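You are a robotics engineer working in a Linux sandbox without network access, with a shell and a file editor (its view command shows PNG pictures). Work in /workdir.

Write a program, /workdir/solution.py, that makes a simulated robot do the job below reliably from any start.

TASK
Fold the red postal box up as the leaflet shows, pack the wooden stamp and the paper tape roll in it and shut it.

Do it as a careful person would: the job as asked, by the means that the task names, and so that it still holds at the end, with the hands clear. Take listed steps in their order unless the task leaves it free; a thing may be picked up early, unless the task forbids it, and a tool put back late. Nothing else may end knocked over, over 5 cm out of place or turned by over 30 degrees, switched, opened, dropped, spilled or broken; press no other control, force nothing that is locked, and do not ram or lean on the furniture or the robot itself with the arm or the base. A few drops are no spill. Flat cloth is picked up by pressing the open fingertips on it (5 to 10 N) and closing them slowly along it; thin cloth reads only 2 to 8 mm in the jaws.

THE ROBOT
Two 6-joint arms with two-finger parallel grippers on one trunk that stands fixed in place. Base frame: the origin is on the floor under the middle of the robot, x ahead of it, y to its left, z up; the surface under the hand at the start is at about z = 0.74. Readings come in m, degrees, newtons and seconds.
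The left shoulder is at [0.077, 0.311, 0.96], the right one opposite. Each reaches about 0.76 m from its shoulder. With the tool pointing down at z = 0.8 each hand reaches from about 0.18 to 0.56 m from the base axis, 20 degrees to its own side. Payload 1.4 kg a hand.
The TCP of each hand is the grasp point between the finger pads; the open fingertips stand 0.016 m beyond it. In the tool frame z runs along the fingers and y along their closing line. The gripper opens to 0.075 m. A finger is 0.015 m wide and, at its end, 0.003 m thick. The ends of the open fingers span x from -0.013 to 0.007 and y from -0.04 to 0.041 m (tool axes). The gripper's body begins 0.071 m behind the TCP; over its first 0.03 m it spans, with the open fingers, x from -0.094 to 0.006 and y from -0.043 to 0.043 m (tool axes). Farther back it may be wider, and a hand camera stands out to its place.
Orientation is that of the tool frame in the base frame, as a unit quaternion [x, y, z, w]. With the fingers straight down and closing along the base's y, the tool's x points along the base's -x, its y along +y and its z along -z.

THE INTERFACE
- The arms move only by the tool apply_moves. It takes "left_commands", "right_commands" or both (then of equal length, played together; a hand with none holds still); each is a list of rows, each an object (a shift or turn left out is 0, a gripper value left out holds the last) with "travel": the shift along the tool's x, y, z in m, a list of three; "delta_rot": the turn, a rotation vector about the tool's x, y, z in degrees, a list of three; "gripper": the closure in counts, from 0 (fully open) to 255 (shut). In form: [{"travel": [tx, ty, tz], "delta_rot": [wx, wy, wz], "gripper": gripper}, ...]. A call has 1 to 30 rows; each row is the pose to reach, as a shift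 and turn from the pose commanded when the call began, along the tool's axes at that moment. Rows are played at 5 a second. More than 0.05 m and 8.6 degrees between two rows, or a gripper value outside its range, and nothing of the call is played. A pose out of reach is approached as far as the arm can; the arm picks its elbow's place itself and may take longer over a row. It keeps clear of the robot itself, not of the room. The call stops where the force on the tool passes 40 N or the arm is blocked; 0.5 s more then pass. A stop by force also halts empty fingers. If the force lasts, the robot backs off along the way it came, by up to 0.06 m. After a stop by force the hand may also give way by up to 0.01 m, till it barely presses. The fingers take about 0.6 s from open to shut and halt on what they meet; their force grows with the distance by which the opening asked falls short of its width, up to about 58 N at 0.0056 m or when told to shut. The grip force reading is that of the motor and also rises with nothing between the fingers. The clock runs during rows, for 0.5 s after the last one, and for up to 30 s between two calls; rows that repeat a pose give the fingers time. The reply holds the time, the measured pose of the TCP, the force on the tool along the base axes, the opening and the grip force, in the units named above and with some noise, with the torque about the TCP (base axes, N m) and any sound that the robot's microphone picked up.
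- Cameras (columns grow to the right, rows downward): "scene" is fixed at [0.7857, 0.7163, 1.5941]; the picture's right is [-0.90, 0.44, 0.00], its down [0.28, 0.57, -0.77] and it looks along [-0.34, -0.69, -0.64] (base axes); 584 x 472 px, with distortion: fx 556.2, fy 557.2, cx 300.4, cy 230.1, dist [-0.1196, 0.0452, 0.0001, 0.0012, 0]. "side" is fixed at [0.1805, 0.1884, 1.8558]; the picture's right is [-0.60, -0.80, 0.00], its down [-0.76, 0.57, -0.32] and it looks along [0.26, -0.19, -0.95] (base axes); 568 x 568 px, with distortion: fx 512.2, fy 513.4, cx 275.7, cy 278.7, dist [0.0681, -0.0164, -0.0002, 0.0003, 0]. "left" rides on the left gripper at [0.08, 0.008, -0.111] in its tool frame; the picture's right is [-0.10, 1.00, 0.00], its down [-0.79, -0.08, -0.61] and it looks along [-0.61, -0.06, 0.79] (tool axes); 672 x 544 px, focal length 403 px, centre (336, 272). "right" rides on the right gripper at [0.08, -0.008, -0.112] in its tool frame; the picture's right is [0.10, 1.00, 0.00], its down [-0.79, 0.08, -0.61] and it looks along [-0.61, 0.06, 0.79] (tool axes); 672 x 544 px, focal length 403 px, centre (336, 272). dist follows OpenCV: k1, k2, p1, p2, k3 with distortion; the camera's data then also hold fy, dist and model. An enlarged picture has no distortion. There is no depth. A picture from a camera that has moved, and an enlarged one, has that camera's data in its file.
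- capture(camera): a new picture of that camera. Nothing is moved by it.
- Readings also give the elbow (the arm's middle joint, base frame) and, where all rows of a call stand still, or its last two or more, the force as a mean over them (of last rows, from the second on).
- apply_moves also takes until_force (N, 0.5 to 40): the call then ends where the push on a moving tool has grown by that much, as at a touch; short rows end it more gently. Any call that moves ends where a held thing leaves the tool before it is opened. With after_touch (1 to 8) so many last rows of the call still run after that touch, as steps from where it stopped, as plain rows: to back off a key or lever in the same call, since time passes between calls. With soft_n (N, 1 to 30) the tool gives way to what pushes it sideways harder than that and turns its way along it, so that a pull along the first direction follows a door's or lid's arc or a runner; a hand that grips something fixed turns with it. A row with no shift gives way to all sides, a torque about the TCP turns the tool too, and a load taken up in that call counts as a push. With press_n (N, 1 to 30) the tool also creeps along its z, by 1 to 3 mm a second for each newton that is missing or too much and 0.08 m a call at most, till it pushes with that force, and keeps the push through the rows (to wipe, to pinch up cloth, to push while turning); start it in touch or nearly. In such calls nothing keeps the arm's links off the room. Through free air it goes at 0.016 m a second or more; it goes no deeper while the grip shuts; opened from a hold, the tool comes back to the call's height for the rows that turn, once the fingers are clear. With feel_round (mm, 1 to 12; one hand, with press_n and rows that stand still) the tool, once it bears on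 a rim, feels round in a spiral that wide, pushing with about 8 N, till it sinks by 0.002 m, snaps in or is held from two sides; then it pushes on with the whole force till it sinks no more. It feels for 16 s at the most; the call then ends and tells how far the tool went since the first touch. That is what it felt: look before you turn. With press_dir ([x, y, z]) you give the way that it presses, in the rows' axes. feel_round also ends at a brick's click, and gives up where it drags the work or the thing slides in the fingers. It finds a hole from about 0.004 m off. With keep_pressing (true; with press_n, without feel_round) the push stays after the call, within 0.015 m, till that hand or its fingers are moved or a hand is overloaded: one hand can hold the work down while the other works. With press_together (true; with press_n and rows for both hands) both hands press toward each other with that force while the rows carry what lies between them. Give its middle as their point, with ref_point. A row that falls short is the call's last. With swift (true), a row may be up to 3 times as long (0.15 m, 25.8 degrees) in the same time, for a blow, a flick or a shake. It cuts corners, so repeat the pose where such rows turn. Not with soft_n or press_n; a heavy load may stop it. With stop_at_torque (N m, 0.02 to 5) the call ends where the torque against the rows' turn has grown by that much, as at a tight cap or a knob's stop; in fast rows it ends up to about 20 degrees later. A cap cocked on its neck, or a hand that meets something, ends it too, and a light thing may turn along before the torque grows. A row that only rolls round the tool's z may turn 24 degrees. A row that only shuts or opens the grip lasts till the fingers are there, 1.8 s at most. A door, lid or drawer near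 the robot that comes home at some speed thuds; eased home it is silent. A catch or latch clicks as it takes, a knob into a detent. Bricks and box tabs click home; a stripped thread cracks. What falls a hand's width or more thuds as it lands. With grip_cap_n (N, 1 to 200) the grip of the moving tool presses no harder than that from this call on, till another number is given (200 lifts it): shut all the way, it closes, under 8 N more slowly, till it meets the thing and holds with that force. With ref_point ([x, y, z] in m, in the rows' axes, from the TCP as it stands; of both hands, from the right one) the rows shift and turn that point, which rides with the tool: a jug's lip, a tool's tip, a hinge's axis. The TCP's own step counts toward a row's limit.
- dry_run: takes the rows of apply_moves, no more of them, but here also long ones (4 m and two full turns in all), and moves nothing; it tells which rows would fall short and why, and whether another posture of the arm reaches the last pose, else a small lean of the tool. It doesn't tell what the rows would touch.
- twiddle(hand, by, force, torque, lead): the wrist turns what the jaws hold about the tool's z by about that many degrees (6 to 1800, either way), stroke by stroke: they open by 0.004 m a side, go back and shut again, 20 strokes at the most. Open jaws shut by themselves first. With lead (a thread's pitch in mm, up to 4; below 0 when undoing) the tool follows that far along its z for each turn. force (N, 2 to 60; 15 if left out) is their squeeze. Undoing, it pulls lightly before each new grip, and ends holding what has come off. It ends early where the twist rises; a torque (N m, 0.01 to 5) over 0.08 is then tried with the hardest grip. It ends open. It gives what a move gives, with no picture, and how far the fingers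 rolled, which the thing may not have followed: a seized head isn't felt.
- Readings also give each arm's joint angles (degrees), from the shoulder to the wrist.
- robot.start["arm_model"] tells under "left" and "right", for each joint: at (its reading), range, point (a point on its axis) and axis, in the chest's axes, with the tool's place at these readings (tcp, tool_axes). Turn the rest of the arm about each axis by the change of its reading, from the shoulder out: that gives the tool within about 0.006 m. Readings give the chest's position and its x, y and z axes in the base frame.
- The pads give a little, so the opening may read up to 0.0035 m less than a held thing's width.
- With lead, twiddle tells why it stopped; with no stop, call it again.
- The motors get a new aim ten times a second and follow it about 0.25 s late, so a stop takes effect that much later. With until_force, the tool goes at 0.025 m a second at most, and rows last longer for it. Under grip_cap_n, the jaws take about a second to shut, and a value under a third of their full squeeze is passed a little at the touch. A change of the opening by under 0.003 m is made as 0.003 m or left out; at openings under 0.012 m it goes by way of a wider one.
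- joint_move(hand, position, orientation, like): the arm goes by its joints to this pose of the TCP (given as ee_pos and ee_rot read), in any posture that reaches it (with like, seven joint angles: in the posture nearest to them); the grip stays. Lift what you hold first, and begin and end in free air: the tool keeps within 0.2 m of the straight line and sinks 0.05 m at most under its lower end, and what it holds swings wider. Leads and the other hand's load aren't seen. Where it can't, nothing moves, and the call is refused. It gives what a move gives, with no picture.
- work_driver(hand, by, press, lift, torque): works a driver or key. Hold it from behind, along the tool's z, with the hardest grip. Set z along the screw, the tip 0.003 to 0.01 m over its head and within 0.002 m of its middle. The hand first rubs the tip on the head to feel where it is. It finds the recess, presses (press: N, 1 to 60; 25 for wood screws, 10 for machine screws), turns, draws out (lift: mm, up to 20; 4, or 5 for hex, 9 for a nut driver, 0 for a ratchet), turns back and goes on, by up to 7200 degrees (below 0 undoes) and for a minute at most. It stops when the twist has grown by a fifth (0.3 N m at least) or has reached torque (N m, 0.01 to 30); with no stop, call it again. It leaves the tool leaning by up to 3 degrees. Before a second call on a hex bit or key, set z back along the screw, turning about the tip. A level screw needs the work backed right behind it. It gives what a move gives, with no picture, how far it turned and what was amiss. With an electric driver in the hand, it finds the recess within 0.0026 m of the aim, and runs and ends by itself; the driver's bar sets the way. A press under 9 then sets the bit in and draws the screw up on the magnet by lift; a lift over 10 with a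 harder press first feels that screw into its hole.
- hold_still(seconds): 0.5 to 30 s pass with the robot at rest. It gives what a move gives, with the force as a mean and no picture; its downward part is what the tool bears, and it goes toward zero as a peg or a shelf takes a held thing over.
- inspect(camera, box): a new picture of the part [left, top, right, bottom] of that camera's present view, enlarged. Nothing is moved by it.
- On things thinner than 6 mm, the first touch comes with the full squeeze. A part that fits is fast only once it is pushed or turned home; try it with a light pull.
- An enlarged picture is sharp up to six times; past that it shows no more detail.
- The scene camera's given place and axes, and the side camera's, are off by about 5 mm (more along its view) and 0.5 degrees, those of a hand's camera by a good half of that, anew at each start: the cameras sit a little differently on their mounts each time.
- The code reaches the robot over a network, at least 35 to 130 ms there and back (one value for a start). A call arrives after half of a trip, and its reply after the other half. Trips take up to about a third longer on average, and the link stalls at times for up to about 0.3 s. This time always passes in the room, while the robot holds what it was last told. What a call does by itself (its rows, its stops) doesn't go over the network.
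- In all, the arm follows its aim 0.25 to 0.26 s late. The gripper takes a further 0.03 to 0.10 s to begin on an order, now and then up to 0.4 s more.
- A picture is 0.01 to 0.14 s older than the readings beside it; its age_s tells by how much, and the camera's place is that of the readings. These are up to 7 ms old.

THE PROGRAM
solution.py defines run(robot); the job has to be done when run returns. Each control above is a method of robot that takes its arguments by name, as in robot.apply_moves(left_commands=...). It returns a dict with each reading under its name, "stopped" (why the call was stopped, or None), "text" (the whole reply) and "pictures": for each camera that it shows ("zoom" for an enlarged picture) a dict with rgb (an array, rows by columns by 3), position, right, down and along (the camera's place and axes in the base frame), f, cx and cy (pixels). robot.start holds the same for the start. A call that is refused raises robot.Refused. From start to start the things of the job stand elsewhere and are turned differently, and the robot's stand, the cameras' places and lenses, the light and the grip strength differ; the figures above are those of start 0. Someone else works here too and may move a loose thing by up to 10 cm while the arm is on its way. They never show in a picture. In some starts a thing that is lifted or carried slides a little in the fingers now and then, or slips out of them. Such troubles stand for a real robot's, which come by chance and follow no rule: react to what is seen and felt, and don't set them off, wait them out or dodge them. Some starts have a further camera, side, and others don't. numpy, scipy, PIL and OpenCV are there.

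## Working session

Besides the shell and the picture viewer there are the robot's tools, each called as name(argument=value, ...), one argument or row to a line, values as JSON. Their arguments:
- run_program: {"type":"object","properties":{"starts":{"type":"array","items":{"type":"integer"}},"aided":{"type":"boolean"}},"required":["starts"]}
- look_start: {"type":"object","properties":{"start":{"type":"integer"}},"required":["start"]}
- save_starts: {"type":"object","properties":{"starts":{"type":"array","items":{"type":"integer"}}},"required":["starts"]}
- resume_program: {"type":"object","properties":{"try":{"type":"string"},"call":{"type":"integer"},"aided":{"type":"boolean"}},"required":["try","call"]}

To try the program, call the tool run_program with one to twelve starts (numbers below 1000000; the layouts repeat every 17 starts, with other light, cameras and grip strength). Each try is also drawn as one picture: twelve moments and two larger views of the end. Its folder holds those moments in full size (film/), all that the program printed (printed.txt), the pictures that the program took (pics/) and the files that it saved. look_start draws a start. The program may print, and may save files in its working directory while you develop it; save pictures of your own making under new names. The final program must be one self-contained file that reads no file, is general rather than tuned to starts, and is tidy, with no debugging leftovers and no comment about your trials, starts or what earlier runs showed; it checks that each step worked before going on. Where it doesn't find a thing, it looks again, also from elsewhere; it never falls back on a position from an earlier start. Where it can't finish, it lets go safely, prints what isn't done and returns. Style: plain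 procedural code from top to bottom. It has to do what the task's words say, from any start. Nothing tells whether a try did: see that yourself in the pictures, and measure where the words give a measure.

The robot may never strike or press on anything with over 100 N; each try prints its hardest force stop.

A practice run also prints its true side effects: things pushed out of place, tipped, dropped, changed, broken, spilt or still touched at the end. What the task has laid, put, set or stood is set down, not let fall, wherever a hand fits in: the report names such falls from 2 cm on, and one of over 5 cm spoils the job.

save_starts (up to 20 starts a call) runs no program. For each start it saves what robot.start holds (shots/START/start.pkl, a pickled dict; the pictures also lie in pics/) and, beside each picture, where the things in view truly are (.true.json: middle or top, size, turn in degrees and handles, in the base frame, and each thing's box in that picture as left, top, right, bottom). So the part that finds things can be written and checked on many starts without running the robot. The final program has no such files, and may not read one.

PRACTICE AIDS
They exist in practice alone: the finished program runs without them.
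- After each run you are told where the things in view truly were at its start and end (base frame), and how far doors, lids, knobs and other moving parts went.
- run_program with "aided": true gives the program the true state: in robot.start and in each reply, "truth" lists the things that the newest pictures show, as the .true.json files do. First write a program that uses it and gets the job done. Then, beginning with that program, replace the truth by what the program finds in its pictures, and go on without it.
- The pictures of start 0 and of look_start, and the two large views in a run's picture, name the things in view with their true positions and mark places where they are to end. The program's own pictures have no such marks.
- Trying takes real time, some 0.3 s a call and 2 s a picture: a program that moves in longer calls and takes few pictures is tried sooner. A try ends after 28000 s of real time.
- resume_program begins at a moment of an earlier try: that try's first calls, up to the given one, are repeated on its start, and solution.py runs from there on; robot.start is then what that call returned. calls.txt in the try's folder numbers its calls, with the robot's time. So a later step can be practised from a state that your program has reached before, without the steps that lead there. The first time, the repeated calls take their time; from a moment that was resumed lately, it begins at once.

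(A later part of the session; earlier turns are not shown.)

View /workdir/runs/069_start80/film.png

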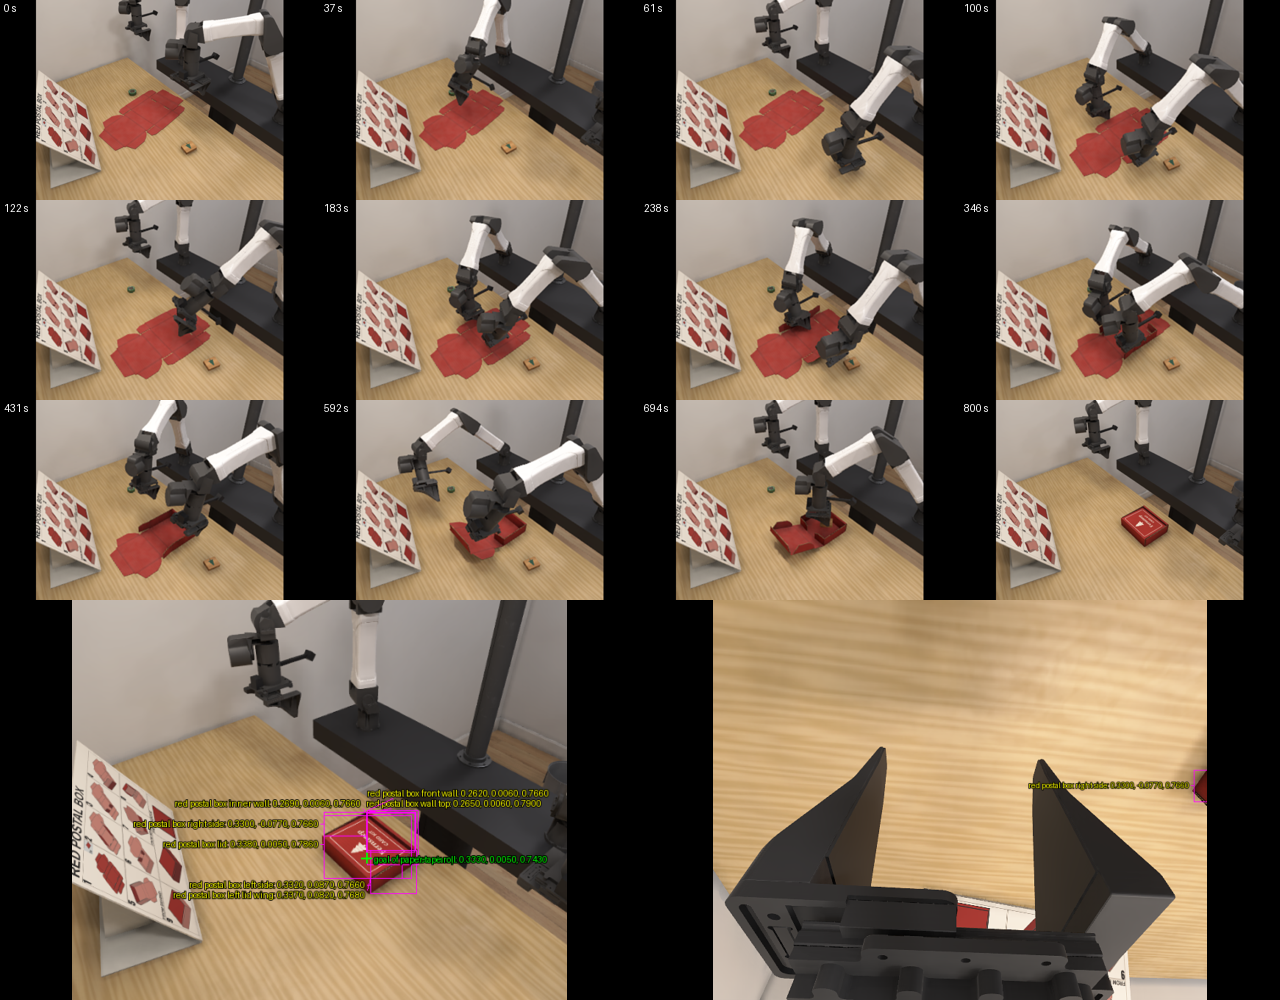

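```bash
cd /workdir && cat > pk.py <<'E'
import sys,glob,cv2,numpy as np
tiles=[]
for r in sorted(glob.glob(f'/workdir/runs/{sys.argv[1]}_start*'), key=lambda p:int(p.split('start')[-1])):
    L=sorted(glob.glob(r+'/pics/*_left.png'))
    ims=[cv2.imread(x)[20:300,130:560] for x in L[-2:]]
    t=np.hstack([cv2.resize(i,None,fx=0.75,fy=0.75,interpolation=cv2.INTER_AREA) for i in ims])
    cv2.putText(t,r.split('/')[-1],(5,16),0,0.55,(0,255,255),2); tiles.append(t)
while len(tiles)%2: tiles.append(0*tiles[0])
cv2.imwrite('/tmp/a.png',np.vstack([np.hstack(tiles[i:i+2]) for i in range(0,len(tiles),2)]))
E
python3 pk.py 069
```

```text
(no output)
```

View /tmp/a.png

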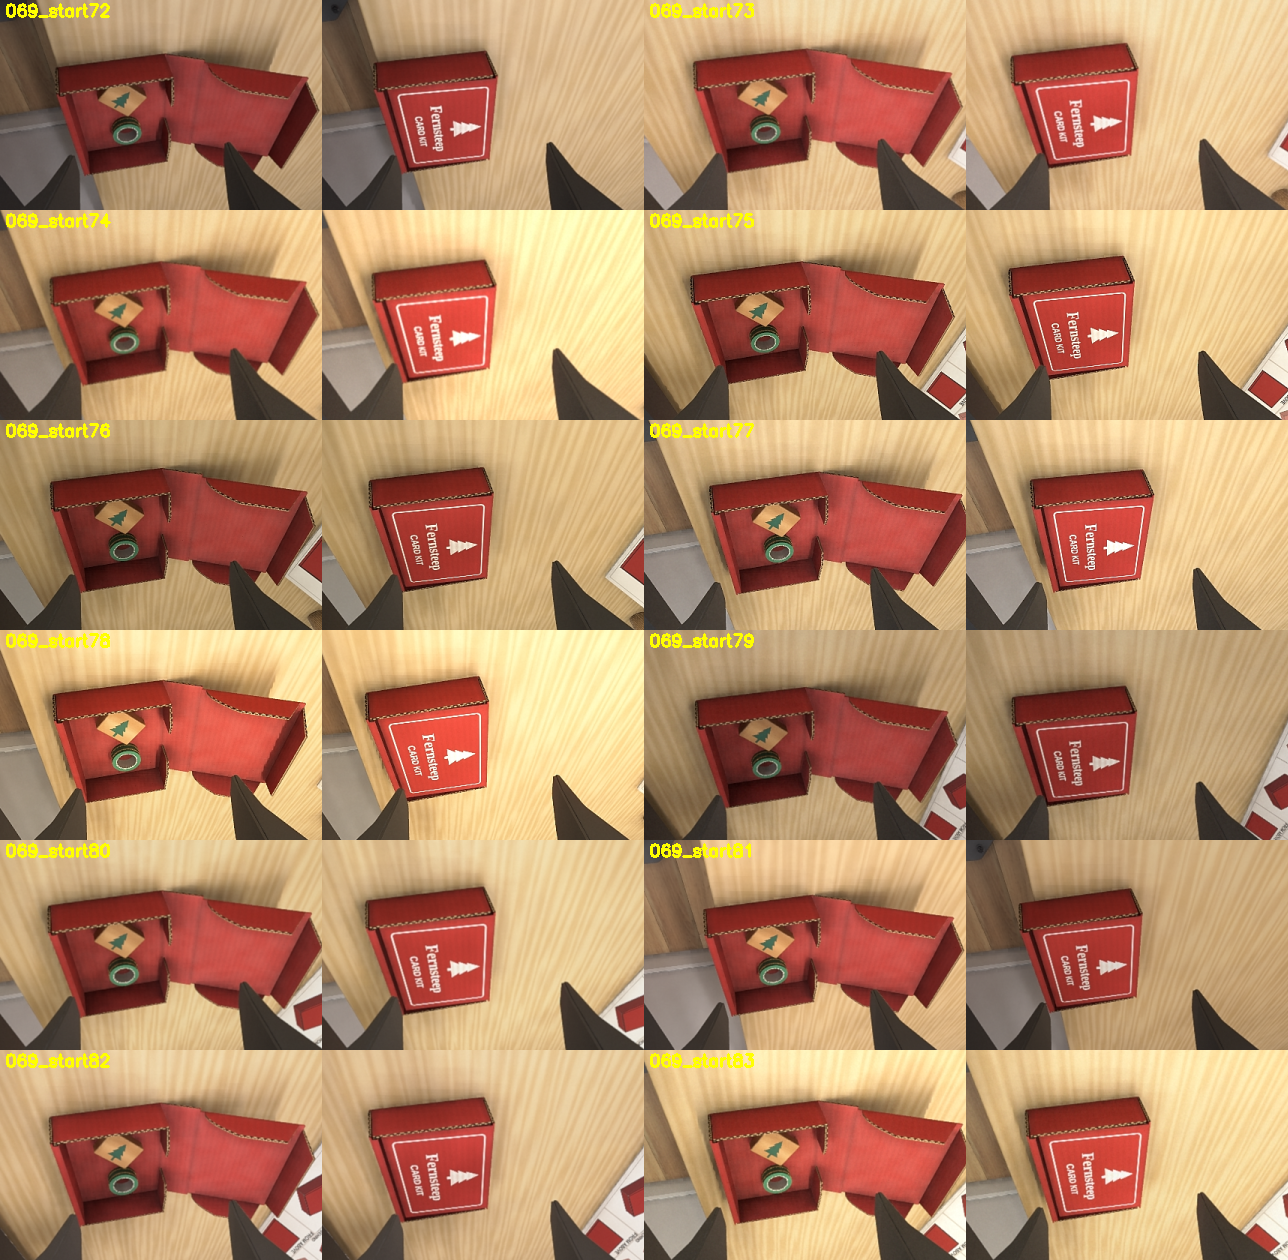

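run_program(
  starts=[84,85,86,87,88,1003,2011,3020,4033,5047,6056,7068],
  aided=false,
)

```text
start 84: the program ran to its end; ended at 792 s after 395 calls; force stops 0; side effects: none; picture: runs/070_start84/film.png
truly, at the start (base frame, m): red postal box middle [0.377, -0.122, 0.741], turned -127.0 degrees; wooden stamp middle [0.347, 0.123, 0.749], turned 2.0 degrees; red postal box inside top [0.379, -0.123, 0.743], turned -127.0 degrees; paper tape roll middle [0.34, -0.365, 0.749], turned 88.0 degrees; red postal box inner wall middle [0.259, -0.034, 0.741], turned to 0.0 degrees (shut 90.0, open 0.0); red postal box wall top middle [0.28, -0.051, 0.741], turned to -0.0 degrees (shut 90.0, open 0.0); red postal box right back ear middle [0.389, -0.262, 0.741], turned to 0.0 degrees (shut 90.0, open 0.0); red postal box front wall middle [0.302, -0.067, 0.741], turned to -0.0 degrees (shut 90.0, open 0.0); red postal box right side middle [0.314, -0.207, 0.741], turned to -0.0 degrees (shut 90.0, open 0.0); red postal box left front ear middle [0.364, 0.019, 0.741], turned to -0.0 degrees (shut 90.0, open 0.0); red postal box right lid wing middle [0.469, -0.308, 0.741], turned to 0.0 degrees (shut 90.0, open 0.0); red postal box back wall middle [0.452, -0.178, 0.741], turned to -0.0 degrees (shut 90.0, open 0.0); red postal box right front ear middle [0.238, -0.151, 0.741], turned to -0.0 degrees (shut 90.0, open 0.0); red postal box left side middle [0.44, -0.037, 0.741], turned to -0.0 degrees (shut 90.0, open 0.0); red postal box lid middle [0.523, -0.23, 0.741], turned to 0.0 degrees (shut 90.0, open 0.0); red postal box left back ear middle [0.514, -0.093, 0.741], turned to 0.0 degrees (shut 90.0, open 0.0)
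truly, at the end (base frame, m): red postal box middle [0.333, 0.01, 0.741], turned -88.0 degrees; wooden stamp middle [0.342, 0.043, 0.752], turned -42.0 degrees; red postal box inside top [0.335, 0.01, 0.743], turned -88.0 degrees; red postal box left side middle [0.331, 0.091, 0.766], turned to 89.7 degrees (shut 90.0, open 0.0); red postal box left lid wing middle [0.336, 0.086, 0.768], turned to 91.8 degrees (shut 90.0, open 0.0); red postal box right side middle [0.336, -0.072, 0.766], turned to 89.7 degrees (shut 90.0, open 0.0); red postal box right lid wing middle [0.341, -0.067, 0.768], turned to 90.6 degrees (shut 90.0, open 0.0); red postal box left front ear middle [0.266, 0.06, 0.766], turned to 89.6 degrees (shut 90.0, open 0.0); red postal box right front ear middle [0.269, -0.045, 0.766], turned to 89.6 degrees (shut 90.0, open 0.0); red postal box left back ear middle [0.398, 0.066, 0.766], turned to 89.4 degrees (shut 90.0, open 0.0); red postal box right back ear middle [0.401, -0.043, 0.766], turned to 89.4 degrees (shut 90.0, open 0.0); red postal box wall top middle [0.267, 0.008, 0.79], turned to 89.2 degrees (shut 90.0, open 0.0); red postal box lid middle [0.34, 0.01, 0.786], turned to 95.3 degrees (shut 90.0, open 0.0); red postal box inner wall middle [0.271, 0.008, 0.766], turned to 89.9 degrees (shut 90.0, open 0.0); red postal box front wall middle [0.264, 0.008, 0.766], turned to 89.4 degrees (shut 90.0, open 0.0); red postal box lid flap middle [0.276, 0.008, 0.763], turned to 84.4 degrees (shut 90.0, open 0.0)
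truly, parts that move: red postal box inner wall turns from 90 (shut) to 0 (open) degrees: 0 at the start, 0 to 106.4 on the way, 89.9 at the end; red postal box wall top turns from 90 (shut) to 0 (open) degrees: -0 at the start, -0 to 98.3 on the way, 89.2 at the end; red postal box right back ear turns from 90 (shut) to 0 (open) degrees: 0 at the start, -25.1 to 153.3 on the way, 89.4 at the end; red postal box front wall turns from 90 (shut) to 0 (open) degrees: -0 at the start, -0 to 90.6 on the way, 89.4 at the end; red postal box right side turns from 90 (shut) to 0 (open) degrees: -0 at the start, -0.1 to 145.2 on the way, 89.7 at the end; red postal box left front ear turns from 90 (shut) to 0 (open) degrees: -0 at the start, -24.7 to 153.9 on the way, 89.6 at the end; red postal box right lid wing turns from 90 (shut) to 0 (open) degrees: 0 at the start, 0 to 152.6 on the way, 90.6 at the end; red postal box back wall turns from 90 (shut) to 0 (open) degrees: -0 at the start, -1.1 to 90.5 on the way, 87.6 at the end
The box is folded, packed and shut.

start 85: the program ran to its end; ended at 719 s after 370 calls; force stops 0; side effects: none; picture: runs/070_start85/film.png
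truly, at the start (base frame, m): red postal box middle [0.389, -0.012, 0.741], turned -97.0 degrees; wooden stamp middle [0.374, 0.184, 0.749], turned -5.0 degrees; red postal box inside top [0.391, -0.012, 0.743], turned -97.0 degrees; paper tape roll middle [0.388, -0.258, 0.749], turned 84.0 degrees; red postal box left front ear middle [0.308, 0.105, 0.741], turned to -0.0 degrees (shut 90.0, open 0.0); red postal box left side middle [0.402, 0.093, 0.741], turned to -0.0 degrees (shut 90.0, open 0.0); red postal box front wall middle [0.296, 0.0, 0.741], turned to -0.0 degrees (shut 90.0, open 0.0); red postal box wall top middle [0.269, 0.003, 0.741], turned to -0.0 degrees (shut 90.0, open 0.0); red postal box inner wall middle [0.242, 0.007, 0.741], turned to 0.0 degrees (shut 90.0, open 0.0); red postal box left back ear middle [0.494, 0.081, 0.741], turned to 0.0 degrees (shut 90.0, open 0.0); red postal box back wall middle [0.481, -0.024, 0.741], turned to -0.0 degrees (shut 90.0, open 0.0); red postal box right front ear middle [0.281, -0.104, 0.741], turned to -0.0 degrees (shut 90.0, open 0.0); red postal box right side middle [0.375, -0.117, 0.741], turned to -0.0 degrees (shut 90.0, open 0.0); red postal box left lid wing middle [0.584, 0.059, 0.741], turned to 0.0 degrees (shut 90.0, open 0.0); red postal box right back ear middle [0.467, -0.128, 0.741], turned to 0.0 degrees (shut 90.0, open 0.0); red postal box lid middle [0.569, -0.035, 0.741], turned to 0.0 degrees (shut 90.0, open 0.0)
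truly, at the end (base frame, m): red postal box middle [0.333, 0.006, 0.741], turned -90.0 degrees; wooden stamp middle [0.341, 0.037, 0.752], turned -46.0 degrees; red postal box inside top [0.334, 0.006, 0.743], turned -90.0 degrees; paper tape roll middle [0.34, -0.031, 0.752], turned 126.0 degrees; red postal box left side middle [0.333, 0.087, 0.766], turned to 89.8 degrees (shut 90.0, open 0.0); red postal box right side middle [0.332, -0.076, 0.766], turned to 89.8 degrees (shut 90.0, open 0.0); red postal box left lid wing middle [0.338, 0.082, 0.768], turned to 93.4 degrees (shut 90.0, open 0.0); red postal box right lid wing middle [0.337, -0.072, 0.768], turned to 89.0 degrees (shut 90.0, open 0.0); red postal box left front ear middle [0.267, 0.059, 0.766], turned to 89.6 degrees (shut 90.0, open 0.0); red postal box right front ear middle [0.266, -0.046, 0.766], turned to 89.6 degrees (shut 90.0, open 0.0); red postal box left back ear middle [0.399, 0.06, 0.766], turned to 89.4 degrees (shut 90.0, open 0.0); red postal box right back ear middle [0.398, -0.049, 0.766], turned to 89.4 degrees (shut 90.0, open 0.0); red postal box wall top middle [0.267, 0.006, 0.79], turned to 88.6 degrees (shut 90.0, open 0.0); red postal box lid middle [0.34, 0.006, 0.786], turned to 95.4 degrees (shut 90.0, open 0.0); red postal box inner wall middle [0.27, 0.006, 0.766], turned to 90.6 degrees (shut 90.0, open 0.0); red postal box front wall middle [0.263, 0.006, 0.766], turned to 89.4 degrees (shut 90.0, open 0.0)
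truly, parts that move: red postal box left front ear turns from 90 (shut) to 0 (open) degrees: -0 at the start, -27.9 to 151.9 on the way, 89.6 at the end; red postal box left side turns from 90 (shut) to 0 (open) degrees: -0 at the start, -0.1 to 146.2 on the way, 89.8 at the end; red postal box front wall turns from 90 (shut) to 0 (open) degrees: -0 at the start, -0 to 90.6 on the way, 89.4 at the end; red postal box wall top turns from 90 (shut) to 0 (open) degrees: -0 at the start, -0 to 98.4 on the way, 88.6 at the end; red postal box inner wall turns from 90 (shut) to 0 (open) degrees: 0 at the start, 0 to 110.4 on the way, 90.6 at the end; red postal box left back ear turns from 90 (shut) to 0 (open) degrees: 0 at the start, -27.9 to 153.1 on the way, 89.4 at the end; red postal box back wall turns from 90 (shut) to 0 (open) degrees: -0 at the start, -1.2 to 90.5 on the way, 87.6 at the end; red postal box right front ear turns from 90 (shut) to 0 (open) degrees: -0 at the start, -23.7 to 153.4 on the way, 89.6 at the end
The box is folded, packed and shut.

start 86: the program ran to its end; ended at 846 s after 422 calls; force stops 0; side effects: none; picture: runs/070_start86/film.png
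truly, at the start (base frame, m): red postal box middle [0.317, -0.007, 0.741], turned -92.0 degrees; wooden stamp middle [0.302, 0.176, 0.749], turned 2.0 degrees; red postal box inside top [0.319, -0.008, 0.743], turned -92.0 degrees; paper tape roll middle [0.316, -0.282, 0.749], turned 126.0 degrees; red postal box right side middle [0.314, -0.113, 0.741], turned to -0.0 degrees (shut 90.0, open 0.0); red postal box right back ear middle [0.407, -0.116, 0.741], turned to 0.0 degrees (shut 90.0, open 0.0); red postal box right front ear middle [0.22, -0.11, 0.741], turned to -0.0 degrees (shut 90.0, open 0.0); red postal box right lid wing middle [0.499, -0.108, 0.741], turned to 0.0 degrees (shut 90.0, open 0.0); red postal box back wall middle [0.411, -0.01, 0.741], turned to -0.0 degrees (shut 90.0, open 0.0); red postal box front wall middle [0.224, -0.005, 0.741], turned to -0.0 degrees (shut 90.0, open 0.0); red postal box wall top middle [0.197, -0.004, 0.741], turned to -0.0 degrees (shut 90.0, open 0.0); red postal box lid middle [0.499, -0.013, 0.741], turned to 0.0 degrees (shut 90.0, open 0.0); red postal box inner wall middle [0.17, -0.003, 0.741], turned to 0.0 degrees (shut 90.0, open 0.0); red postal box left side middle [0.32, 0.098, 0.741], turned to -0.0 degrees (shut 90.0, open 0.0); red postal box lid flap middle [0.582, -0.015, 0.741], turned to 0.0 degrees (shut 90.0, open 0.0); red postal box left back ear middle [0.413, 0.095, 0.741], turned to 0.0 degrees (shut 90.0, open 0.0)
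truly, at the end (base frame, m): red postal box middle [0.326, 0.003, 0.741], turned -89.0 degrees; wooden stamp middle [0.334, 0.035, 0.752], turned -45.0 degrees; red postal box inside top [0.328, 0.003, 0.743], turned -89.0 degrees; paper tape roll middle [0.332, -0.031, 0.752], turned 170.0 degrees; red postal box right side middle [0.328, -0.079, 0.766], turned to 89.8 degrees (shut 90.0, open 0.0); red postal box left side middle [0.325, 0.084, 0.766], turned to 89.8 degrees (shut 90.0, open 0.0); red postal box right lid wing middle [0.333, -0.074, 0.768], turned to 91.8 degrees (shut 90.0, open 0.0); red postal box left lid wing middle [0.33, 0.08, 0.768], turned to 88.2 degrees (shut 90.0, open 0.0); red postal box left front ear middle [0.259, 0.054, 0.766], turned to 89.6 degrees (shut 90.0, open 0.0); red postal box right back ear middle [0.393, -0.051, 0.766], turned to 89.4 degrees (shut 90.0, open 0.0); red postal box left back ear middle [0.391, 0.058, 0.766], turned to 89.4 degrees (shut 90.0, open 0.0); red postal box wall top middle [0.26, 0.001, 0.79], turned to 89.2 degrees (shut 90.0, open 0.0); red postal box lid middle [0.333, 0.003, 0.786], turned to 95.4 degrees (shut 90.0, open 0.0); red postal box inner wall middle [0.264, 0.001, 0.766], turned to 90.0 degrees (shut 90.0, open 0.0); red postal box front wall middle [0.257, 0.001, 0.766], turned to 89.4 degrees (shut 90.0, open 0.0); red postal box lid flap middle [0.269, 0.002, 0.763], turned to 84.2 degrees (shut 90.0, open 0.0)
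truly, parts that move: red postal box right side turns from 90 (shut) to 0 (open) degrees: -0 at the start, -0.1 to 146.7 on the way, 89.8 at the end; red postal box right back ear turns from 90 (shut) to 0 (open) degrees: 0 at the start, -27.9 to 153.8 on the way, 89.4 at the end; red postal box right front ear turns from 90 (shut) to 0 (open) degrees: -0 at the start, -27.9 to 153.7 on the way, 89.6 at the end; red postal box right lid wing turns from 90 (shut) to 0 (open) degrees: 0 at the start, 0 to 154.7 on the way, 91.8 at the end; red postal box back wall turns from 90 (shut) to 0 (open) degrees: -0 at the start, -2.9 to 90.5 on the way, 87.5 at the end; red postal box front wall turns from 90 (shut) to 0 (open) degrees: -0 at the start, -0 to 90.6 on the way, 89.4 at the end; red postal box wall top turns from 90 (shut) to 0 (open) degrees: -0 at the start, -0 to 98.3 on the way, 89.2 at the end; red postal box lid turns from 90 (shut) to 0 (open) degrees: 0 at the start, -1.7 to 95.4 on the way, 95.4 at the end
The box is folded, packed and shut.

start 87: the program ran to its end; ended at 723 s after 372 calls; force stops 0; side effects: none; picture: runs/070_start87/film.png
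truly, at the start (base frame, m): red postal box middle [0.414, 0.011, 0.741], turned -77.0 degrees; wooden stamp middle [0.42, 0.211, 0.749], turned -16.0 degrees; red postal box inside top [0.416, 0.012, 0.743], turned -77.0 degrees; paper tape roll middle [0.343, -0.265, 0.749], turned 68.0 degrees; red postal box left front ear middle [0.298, 0.092, 0.741], turned to -0.0 degrees (shut 90.0, open 0.0); red postal box right front ear middle [0.346, -0.113, 0.741], turned to -0.0 degrees (shut 90.0, open 0.0); red postal box left side middle [0.39, 0.114, 0.741], turned to -0.0 degrees (shut 90.0, open 0.0); red postal box wall top middle [0.297, -0.016, 0.741], turned to -0.0 degrees (shut 90.0, open 0.0); red postal box inner wall middle [0.271, -0.022, 0.741], turned to 0.0 degrees (shut 90.0, open 0.0); red postal box front wall middle [0.324, -0.01, 0.741], turned to -0.0 degrees (shut 90.0, open 0.0); red postal box right side middle [0.439, -0.091, 0.741], turned to -0.0 degrees (shut 90.0, open 0.0); red postal box left back ear middle [0.481, 0.135, 0.741], turned to 0.0 degrees (shut 90.0, open 0.0); red postal box back wall middle [0.505, 0.033, 0.741], turned to -0.0 degrees (shut 90.0, open 0.0); red postal box right back ear middle [0.529, -0.07, 0.741], turned to 0.0 degrees (shut 90.0, open 0.0); red postal box left lid wing middle [0.572, 0.146, 0.741], turned to 0.0 degrees (shut 90.0, open 0.0); red postal box lid middle [0.591, 0.053, 0.741], turned to 0.0 degrees (shut 90.0, open 0.0)
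truly, at the end (base frame, m): red postal box middle [0.325, -0.004, 0.741], turned -92.0 degrees; wooden stamp middle [0.335, 0.029, 0.752], turned -48.0 degrees; red postal box inside top [0.327, -0.004, 0.743], turned -92.0 degrees; paper tape roll middle [0.331, -0.039, 0.752], turned 94.0 degrees; red postal box right side middle [0.323, -0.085, 0.766], turned to 89.7 degrees (shut 90.0, open 0.0); red postal box left side middle [0.328, 0.078, 0.766], turned to 89.7 degrees (shut 90.0, open 0.0); red postal box right lid wing middle [0.327, -0.08, 0.768], turned to 92.6 degrees (shut 90.0, open 0.0); red postal box left lid wing middle [0.333, 0.073, 0.768], turned to 90.9 degrees (shut 90.0, open 0.0); red postal box left front ear middle [0.261, 0.051, 0.766], turned to 89.6 degrees (shut 90.0, open 0.0); red postal box right front ear middle [0.258, -0.054, 0.766], turned to 89.6 degrees (shut 90.0, open 0.0); red postal box right back ear middle [0.389, -0.061, 0.766], turned to 89.5 degrees (shut 90.0, open 0.0); red postal box left back ear middle [0.393, 0.048, 0.766], turned to 89.5 degrees (shut 90.0, open 0.0); red postal box wall top middle [0.259, -0.002, 0.79], turned to 89.0 degrees (shut 90.0, open 0.0); red postal box lid middle [0.332, -0.004, 0.786], turned to 94.7 degrees (shut 90.0, open 0.0); red postal box inner wall middle [0.263, -0.002, 0.766], turned to 90.1 degrees (shut 90.0, open 0.0); red postal box front wall middle [0.256, -0.001, 0.766], turned to 89.4 degrees (shut 90.0, open 0.0)
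truly, parts that move: red postal box left front ear turns from 90 (shut) to 0 (open) degrees: -0 at the start, -22.2 to 151.5 on the way, 89.6 at the end; red postal box right front ear turns from 90 (shut) to 0 (open) degrees: -0 at the start, -25.6 to 153.3 on the way, 89.6 at the end; red postal box left side turns from 90 (shut) to 0 (open) degrees: -0 at the start, -0.1 to 144.1 on the way, 89.7 at the end; red postal box wall top turns from 90 (shut) to 0 (open) degrees: -0 at the start, -0 to 98.3 on the way, 89 at the end; red postal box inner wall turns from 90 (shut) to 0 (open) degrees: 0 at the start, 0 to 110.1 on the way, 90.1 at the end; red postal box front wall turns from 90 (shut) to 0 (open) degrees: -0 at the start, -0 to 90.7 on the way, 89.4 at the end; red postal box right side turns from 90 (shut) to 0 (open) degrees: -0 at the start, -0.1 to 145.3 on the way, 89.7 at the end; red postal box left back ear turns from 90 (shut) to 0 (open) degrees: 0 at the start, -22.2 to 154.3 on the way, 89.5 at the end
The box is folded, packed and shut.

start 88: the program ran to its end; ended at 755 s after 382 calls; force stops 0; side effects: none; picture: runs/070_start88/film.png
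truly, at the start (base frame, m): red postal box middle [0.332, 0.022, 0.741], turned -101.0 degrees; wooden stamp middle [0.303, 0.279, 0.749], turned 3.0 degrees; red postal box inside top [0.334, 0.021, 0.743], turned -101.0 degrees; paper tape roll middle [0.363, -0.186, 0.749], turned 117.0 degrees; red postal box left side middle [0.353, 0.125, 0.741], turned to -0.0 degrees (shut 90.0, open 0.0); red postal box left front ear middle [0.26, 0.144, 0.741], turned to -0.0 degrees (shut 90.0, open 0.0); red postal box left back ear middle [0.444, 0.107, 0.741], turned to 0.0 degrees (shut 90.0, open 0.0); red postal box front wall middle [0.241, 0.04, 0.741], turned to -0.0 degrees (shut 90.0, open 0.0); red postal box wall top middle [0.214, 0.045, 0.741], turned to -0.0 degrees (shut 90.0, open 0.0); red postal box inner wall middle [0.187, 0.05, 0.741], turned to 0.0 degrees (shut 90.0, open 0.0); red postal box back wall middle [0.424, 0.003, 0.741], turned to -0.0 degrees (shut 90.0, open 0.0); red postal box left lid wing middle [0.531, 0.079, 0.741], turned to 0.0 degrees (shut 90.0, open 0.0); red postal box lid middle [0.51, -0.014, 0.741], turned to 0.0 degrees (shut 90.0, open 0.0); red postal box right side middle [0.312, -0.082, 0.741], turned to -0.0 degrees (shut 90.0, open 0.0); red postal box right front ear middle [0.218, -0.063, 0.741], turned to -0.0 degrees (shut 90.0, open 0.0); red postal box right back ear middle [0.403, -0.1, 0.741], turned to 0.0 degrees (shut 90.0, open 0.0)
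truly, at the end (base frame, m): red postal box middle [0.333, 0.002, 0.741], turned -91.0 degrees; wooden stamp middle [0.342, 0.035, 0.752], turned -45.0 degrees; red postal box inside top [0.335, 0.002, 0.743], turned -91.0 degrees; paper tape roll middle [0.339, -0.033, 0.752], turned 145.0 degrees; red postal box left side middle [0.334, 0.084, 0.766], turned to 89.5 degrees (shut 90.0, open 0.0); red postal box left lid wing middle [0.337, 0.08, 0.768], turned to 87.8 degrees (shut 90.0, open 0.0); red postal box right side middle [0.332, -0.079, 0.766], turned to 89.5 degrees (shut 90.0, open 0.0); red postal box right lid wing middle [0.336, -0.073, 0.768], turned to 95.4 degrees (shut 90.0, open 0.0); red postal box left front ear middle [0.268, 0.055, 0.766], turned to 89.6 degrees (shut 90.0, open 0.0); red postal box right front ear middle [0.267, -0.049, 0.766], turned to 89.6 degrees (shut 90.0, open 0.0); red postal box left back ear middle [0.4, 0.056, 0.766], turned to 89.6 degrees (shut 90.0, open 0.0); red postal box right back ear middle [0.398, -0.053, 0.766], turned to 89.6 degrees (shut 90.0, open 0.0); red postal box wall top middle [0.267, 0.003, 0.79], turned to 88.7 degrees (shut 90.0, open 0.0); red postal box lid middle [0.338, 0.002, 0.786], turned to 93.3 degrees (shut 90.0, open 0.0); red postal box inner wall middle [0.271, 0.003, 0.766], turned to 90.5 degrees (shut 90.0, open 0.0); red postal box front wall middle [0.264, 0.003, 0.766], turned to 89.4 degrees (shut 90.0, open 0.0)
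truly, parts that move: red postal box left side turns from 90 (shut) to 0 (open) degrees: -0 at the start, -0.1 to 145.1 on the way, 89.5 at the end; red postal box left front ear turns from 90 (shut) to 0 (open) degrees: -0 at the start, -24.9 to 151.3 on the way, 89.6 at the end; red postal box left back ear turns from 90 (shut) to 0 (open) degrees: 0 at the start, -24.9 to 153.8 on the way, 89.6 at the end; red postal box front wall turns from 90 (shut) to 0 (open) degrees: -0 at the start, -0 to 90.6 on the way, 89.4 at the end; red postal box wall top turns from 90 (shut) to 0 (open) degrees: -0 at the start, -0 to 98.4 on the way, 88.7 at the end; red postal box inner wall turns from 90 (shut) to 0 (open) degrees: 0 at the start, 0 to 110.8 on the way, 90.5 at the end; red postal box back wall turns from 90 (shut) to 0 (open) degrees: -0 at the start, -1 to 90.5 on the way, 89.6 at the end; red postal box left lid wing turns from 90 (shut) to 0 (open) degrees: 0 at the start, 0 to 145.8 on the way, 87.8 at the end
The box is folded, packed and shut.

start 1003: the program ran to its end; ended at 734 s after 385 calls; force stops 0; side effects: none; picture: runs/070_start1003/film.png
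truly, at the start (base frame, m): red postal box middle [0.389, -0.012, 0.741], turned -97.0 degrees; wooden stamp middle [0.374, 0.184, 0.749], turned -5.0 degrees; red postal box inside top [0.391, -0.012, 0.743], turned -97.0 degrees; paper tape roll middle [0.388, -0.258, 0.749], turned 84.0 degrees; red postal box left front ear middle [0.308, 0.105, 0.741], turned to -0.0 degrees (shut 90.0, open 0.0); red postal box left side middle [0.402, 0.093, 0.741], turned to -0.0 degrees (shut 90.0, open 0.0); red postal box front wall middle [0.296, 0.0, 0.741], turned to -0.0 degrees (shut 90.0, open 0.0); red postal box wall top middle [0.269, 0.003, 0.741], turned to -0.0 degrees (shut 90.0, open 0.0); red postal box right side middle [0.375, -0.117, 0.741], turned to -0.0 degrees (shut 90.0, open 0.0); red postal box inner wall middle [0.242, 0.007, 0.741], turned to 0.0 degrees (shut 90.0, open 0.0); red postal box right front ear middle [0.281, -0.104, 0.741], turned to -0.0 degrees (shut 90.0, open 0.0); red postal box right back ear middle [0.467, -0.128, 0.741], turned to 0.0 degrees (shut 90.0, open 0.0); red postal box left back ear middle [0.494, 0.081, 0.741], turned to 0.0 degrees (shut 90.0, open 0.0); red postal box back wall middle [0.481, -0.024, 0.741], turned to -0.0 degrees (shut 90.0, open 0.0); red postal box right lid wing middle [0.559, -0.13, 0.741], turned to 0.0 degrees (shut 90.0, open 0.0); red postal box left lid wing middle [0.584, 0.059, 0.741], turned to 0.0 degrees (shut 90.0, open 0.0)
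truly, at the end (base frame, m): red postal box middle [0.329, 0.009, 0.741], turned -90.0 degrees; wooden stamp middle [0.337, 0.04, 0.752], turned -44.0 degrees; red postal box inside top [0.331, 0.009, 0.743], turned -90.0 degrees; paper tape roll middle [0.335, -0.027, 0.752], turned 128.0 degrees; red postal box left side middle [0.329, 0.091, 0.766], turned to 89.7 degrees (shut 90.0, open 0.0); red postal box left lid wing middle [0.334, 0.085, 0.768], turned to 94.0 degrees (shut 90.0, open 0.0); red postal box right side middle [0.329, -0.072, 0.766], turned to 89.7 degrees (shut 90.0, open 0.0); red postal box right lid wing middle [0.334, -0.067, 0.768], turned to 91.2 degrees (shut 90.0, open 0.0); red postal box left front ear middle [0.263, 0.062, 0.766], turned to 89.6 degrees (shut 90.0, open 0.0); red postal box right front ear middle [0.263, -0.043, 0.766], turned to 89.6 degrees (shut 90.0, open 0.0); red postal box left back ear middle [0.395, 0.064, 0.766], turned to 89.4 degrees (shut 90.0, open 0.0); red postal box right back ear middle [0.395, -0.045, 0.766], turned to 89.4 degrees (shut 90.0, open 0.0); red postal box wall top middle [0.263, 0.01, 0.79], turned to 88.9 degrees (shut 90.0, open 0.0); red postal box lid middle [0.336, 0.009, 0.786], turned to 95.1 degrees (shut 90.0, open 0.0); red postal box inner wall middle [0.267, 0.01, 0.766], turned to 90.2 degrees (shut 90.0, open 0.0); red postal box front wall middle [0.26, 0.01, 0.766], turned to 89.4 degrees (shut 90.0, open 0.0)
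truly, parts that move: red postal box left front ear turns from 90 (shut) to 0 (open) degrees: -0 at the start, -26 to 152.4 on the way, 89.6 at the end; red postal box left side turns from 90 (shut) to 0 (open) degrees: -0 at the start, -0.1 to 145.5 on the way, 89.7 at the end; red postal box front wall turns from 90 (shut) to 0 (open) degrees: -0 at the start, -0 to 90.6 on the way, 89.4 at the end; red postal box wall top turns from 90 (shut) to 0 (open) degrees: -0 at the start, -0 to 98.3 on the way, 88.9 at the end; red postal box right side turns from 90 (shut) to 0 (open) degrees: -0 at the start, -0.1 to 147.2 on the way, 89.7 at the end; red postal box inner wall turns from 90 (shut) to 0 (open) degrees: 0 at the start, 0 to 107.1 on the way, 90.2 at the end; red postal box right front ear turns from 90 (shut) to 0 (open) degrees: -0 at the start, -29.9 to 153.6 on the way, 89.6 at the end; red postal box right back ear turns from 90 (shut) to 0 (open) degrees: 0 at the start, -29.8 to 155 on the way, 89.4 at the end
The box is folded, packed and shut.

start 2011: the program ran to its end; ended at 759 s after 381 calls; force stops 0; side effects: none; picture: runs/070_start2011/film.png
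truly, at the start (base frame, m): red postal box middle [0.375, -0.004, 0.741], turned -80.0 degrees; wooden stamp middle [0.376, 0.194, 0.749], turned -7.0 degrees; red postal box inside top [0.376, -0.004, 0.743], turned -80.0 degrees; paper tape roll middle [0.403, -0.221, 0.749], turned 83.0 degrees; red postal box right front ear middle [0.299, -0.124, 0.741], turned to -0.0 degrees (shut 90.0, open 0.0); red postal box right side middle [0.393, -0.108, 0.741], turned to -0.0 degrees (shut 90.0, open 0.0); red postal box left side middle [0.357, 0.1, 0.741], turned to -0.0 degrees (shut 90.0, open 0.0); red postal box left front ear middle [0.263, 0.084, 0.741], turned to -0.0 degrees (shut 90.0, open 0.0); red postal box right back ear middle [0.484, -0.093, 0.741], turned to 0.0 degrees (shut 90.0, open 0.0); red postal box left back ear middle [0.448, 0.115, 0.741], turned to 0.0 degrees (shut 90.0, open 0.0); red postal box front wall middle [0.283, -0.02, 0.741], turned to -0.0 degrees (shut 90.0, open 0.0); red postal box wall top middle [0.256, -0.025, 0.741], turned to -0.0 degrees (shut 90.0, open 0.0); red postal box inner wall middle [0.229, -0.029, 0.741], turned to 0.0 degrees (shut 90.0, open 0.0); red postal box back wall middle [0.467, 0.011, 0.741], turned to -0.0 degrees (shut 90.0, open 0.0); red postal box left lid wing middle [0.54, 0.12, 0.741], turned to 0.0 degrees (shut 90.0, open 0.0); red postal box right lid wing middle [0.572, -0.067, 0.741], turned to 0.0 degrees (shut 90.0, open 0.0)
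truly, at the end (base frame, m): red postal box middle [0.349, 0.003, 0.741], turned -91.0 degrees; wooden stamp middle [0.357, 0.035, 0.752], turned -44.0 degrees; red postal box inside top [0.351, 0.003, 0.743], turned -91.0 degrees; paper tape roll middle [0.356, -0.032, 0.752], turned 112.0 degrees; red postal box left side middle [0.35, 0.085, 0.766], turned to 89.6 degrees (shut 90.0, open 0.0); red postal box left lid wing middle [0.354, 0.081, 0.768], turned to 87.8 degrees (shut 90.0, open 0.0); red postal box right side middle [0.349, -0.079, 0.766], turned to 89.6 degrees (shut 90.0, open 0.0); red postal box right lid wing middle [0.353, -0.075, 0.768], turned to 87.8 degrees (shut 90.0, open 0.0); red postal box left front ear middle [0.284, 0.056, 0.766], turned to 89.6 degrees (shut 90.0, open 0.0); red postal box right front ear middle [0.283, -0.049, 0.766], turned to 89.6 degrees (shut 90.0, open 0.0); red postal box left back ear middle [0.416, 0.057, 0.766], turned to 89.5 degrees (shut 90.0, open 0.0); red postal box right back ear middle [0.415, -0.052, 0.766], turned to 89.5 degrees (shut 90.0, open 0.0); red postal box wall top middle [0.283, 0.004, 0.79], turned to 89.0 degrees (shut 90.0, open 0.0); red postal box lid middle [0.355, 0.003, 0.786], turned to 94.1 degrees (shut 90.0, open 0.0); red postal box inner wall middle [0.287, 0.004, 0.766], turned to 90.1 degrees (shut 90.0, open 0.0); red postal box front wall middle [0.28, 0.004, 0.766], turned to 89.4 degrees (shut 90.0, open 0.0)
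truly, parts that move: red postal box right front ear turns from 90 (shut) to 0 (open) degrees: -0 at the start, -20.2 to 150 on the way, 89.6 at the end; red postal box right side turns from 90 (shut) to 0 (open) degrees: -0 at the start, -0.1 to 143.4 on the way, 89.6 at the end; red postal box left side turns from 90 (shut) to 0 (open) degrees: -0 at the start, -0.1 to 141.1 on the way, 89.6 at the end; red postal box left front ear turns from 90 (shut) to 0 (open) degrees: -0 at the start, -13.7 to 150.9 on the way, 89.6 at the end; red postal box right back ear turns from 90 (shut) to 0 (open) degrees: 0 at the start, -20.2 to 154.4 on the way, 89.5 at the end; red postal box left back ear turns from 90 (shut) to 0 (open) degrees: 0 at the start, -13.7 to 156.7 on the way, 89.5 at the end; red postal box front wall turns from 90 (shut) to 0 (open) degrees: -0 at the start, -0 to 91.2 on the way, 89.4 at the end; red postal box wall top turns from 90 (shut) to 0 (open) degrees: -0 at the start, -0 to 98 on the way, 89 at the end
The box is folded, packed and shut.

start 3020: the program ran to its end; ended at 744 s after 369 calls; force stops 0; side effects: none; picture: runs/070_start3020/film.png
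truly, at the start (base frame, m): red postal box middle [0.365, -0.066, 0.741], turned -98.0 degrees; wooden stamp middle [0.341, 0.121, 0.749], turned 8.0 degrees; red postal box inside top [0.367, -0.066, 0.743], turned -98.0 degrees; paper tape roll middle [0.344, -0.369, 0.749], turned 75.0 degrees; red postal box left front ear middle [0.286, 0.052, 0.741], turned to -0.0 degrees (shut 90.0, open 0.0)
truly, at the end (base frame, m): red postal box middle [0.327, 0.002, 0.741], turned -92.0 degrees; wooden stamp middle [0.337, 0.035, 0.752], turned -47.0 degrees; red postal box inside top [0.329, 0.002, 0.743], turned -92.0 degrees; paper tape roll middle [0.333, -0.033, 0.752], turned 132.0 degrees; red postal box left side middle [0.329, 0.084, 0.766], turned to 89.6 degrees (shut 90.0, open 0.0); red postal box left lid wing middle [0.333, 0.08, 0.768], turned to 87.8 degrees (shut 90.0, open 0.0); red postal box right side middle [0.325, -0.079, 0.766], turned to 89.6 degrees (shut 90.0, open 0.0); red postal box right lid wing middle [0.329, -0.075, 0.768], turned to 87.8 degrees (shut 90.0, open 0.0); red postal box left front ear middle [0.263, 0.057, 0.766], turned to 89.6 degrees (shut 90.0, open 0.0); red postal box right front ear middle [0.26, -0.048, 0.766], turned to 89.6 degrees (shut 90.0, open 0.0); red postal box left back ear middle [0.394, 0.055, 0.766], turned to 89.5 degrees (shut 90.0, open 0.0); red postal box right back ear middle [0.391, -0.054, 0.766], turned to 89.5 degrees (shut 90.0, open 0.0); red postal box wall top middle [0.261, 0.004, 0.79], turned to 89.2 degrees (shut 90.0, open 0.0); red postal box lid middle [0.333, 0.002, 0.786], turned to 93.8 degrees (shut 90.0, open 0.0); red postal box inner wall middle [0.265, 0.004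, 0.766], turned to 89.9 degrees (shut 90.0, open 0.0); red postal box front wall middle [0.258, 0.004, 0.766], turned to 89.4 degrees (shut 90.0, open 0.0)
truly, parts that move: red postal box left front ear turns from 90 (shut) to 0 (open) degrees: -0 at the start, -25.5 to 149.2 on the way, 89.6 at the end; red postal box right side turns from 90 (shut) to 0 (open) degrees: -0 at the start, -0.1 to 146.6 on the way, 89.6 at the end; red postal box right front ear turns from 90 (shut) to 0 (open) degrees: -0 at the start, -27.9 to 154.3 on the way, 89.6 at the end; red postal box right back ear turns from 90 (shut) to 0 (open) degrees: 0 at the start, -27.9 to 153.9 on the way, 89.5 at the end; red postal box right lid wing turns from 90 (shut) to 0 (open) degrees: 0 at the start, 0 to 146.9 on the way, 87.8 at the end; red postal box front wall turns from 90 (shut) to 0 (open) degrees: -0 at the start, -0 to 90.6 on the way, 89.4 at the end; red postal box wall top turns from 90 (shut) to 0 (open) degrees: -0 at the start, -0 to 98.3 on the way, 89.2 at the end; red postal box inner wall turns from 90 (shut) to 0 (open) degrees: 0 at the start, 0 to 110.9 on the way, 89.9 at the end
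The box is folded, packed and shut.

start 4033: the program ran to its end; ended at 723 s after 366 calls; force stops 0; side effects: none; picture: runs/070_start4033/film.png
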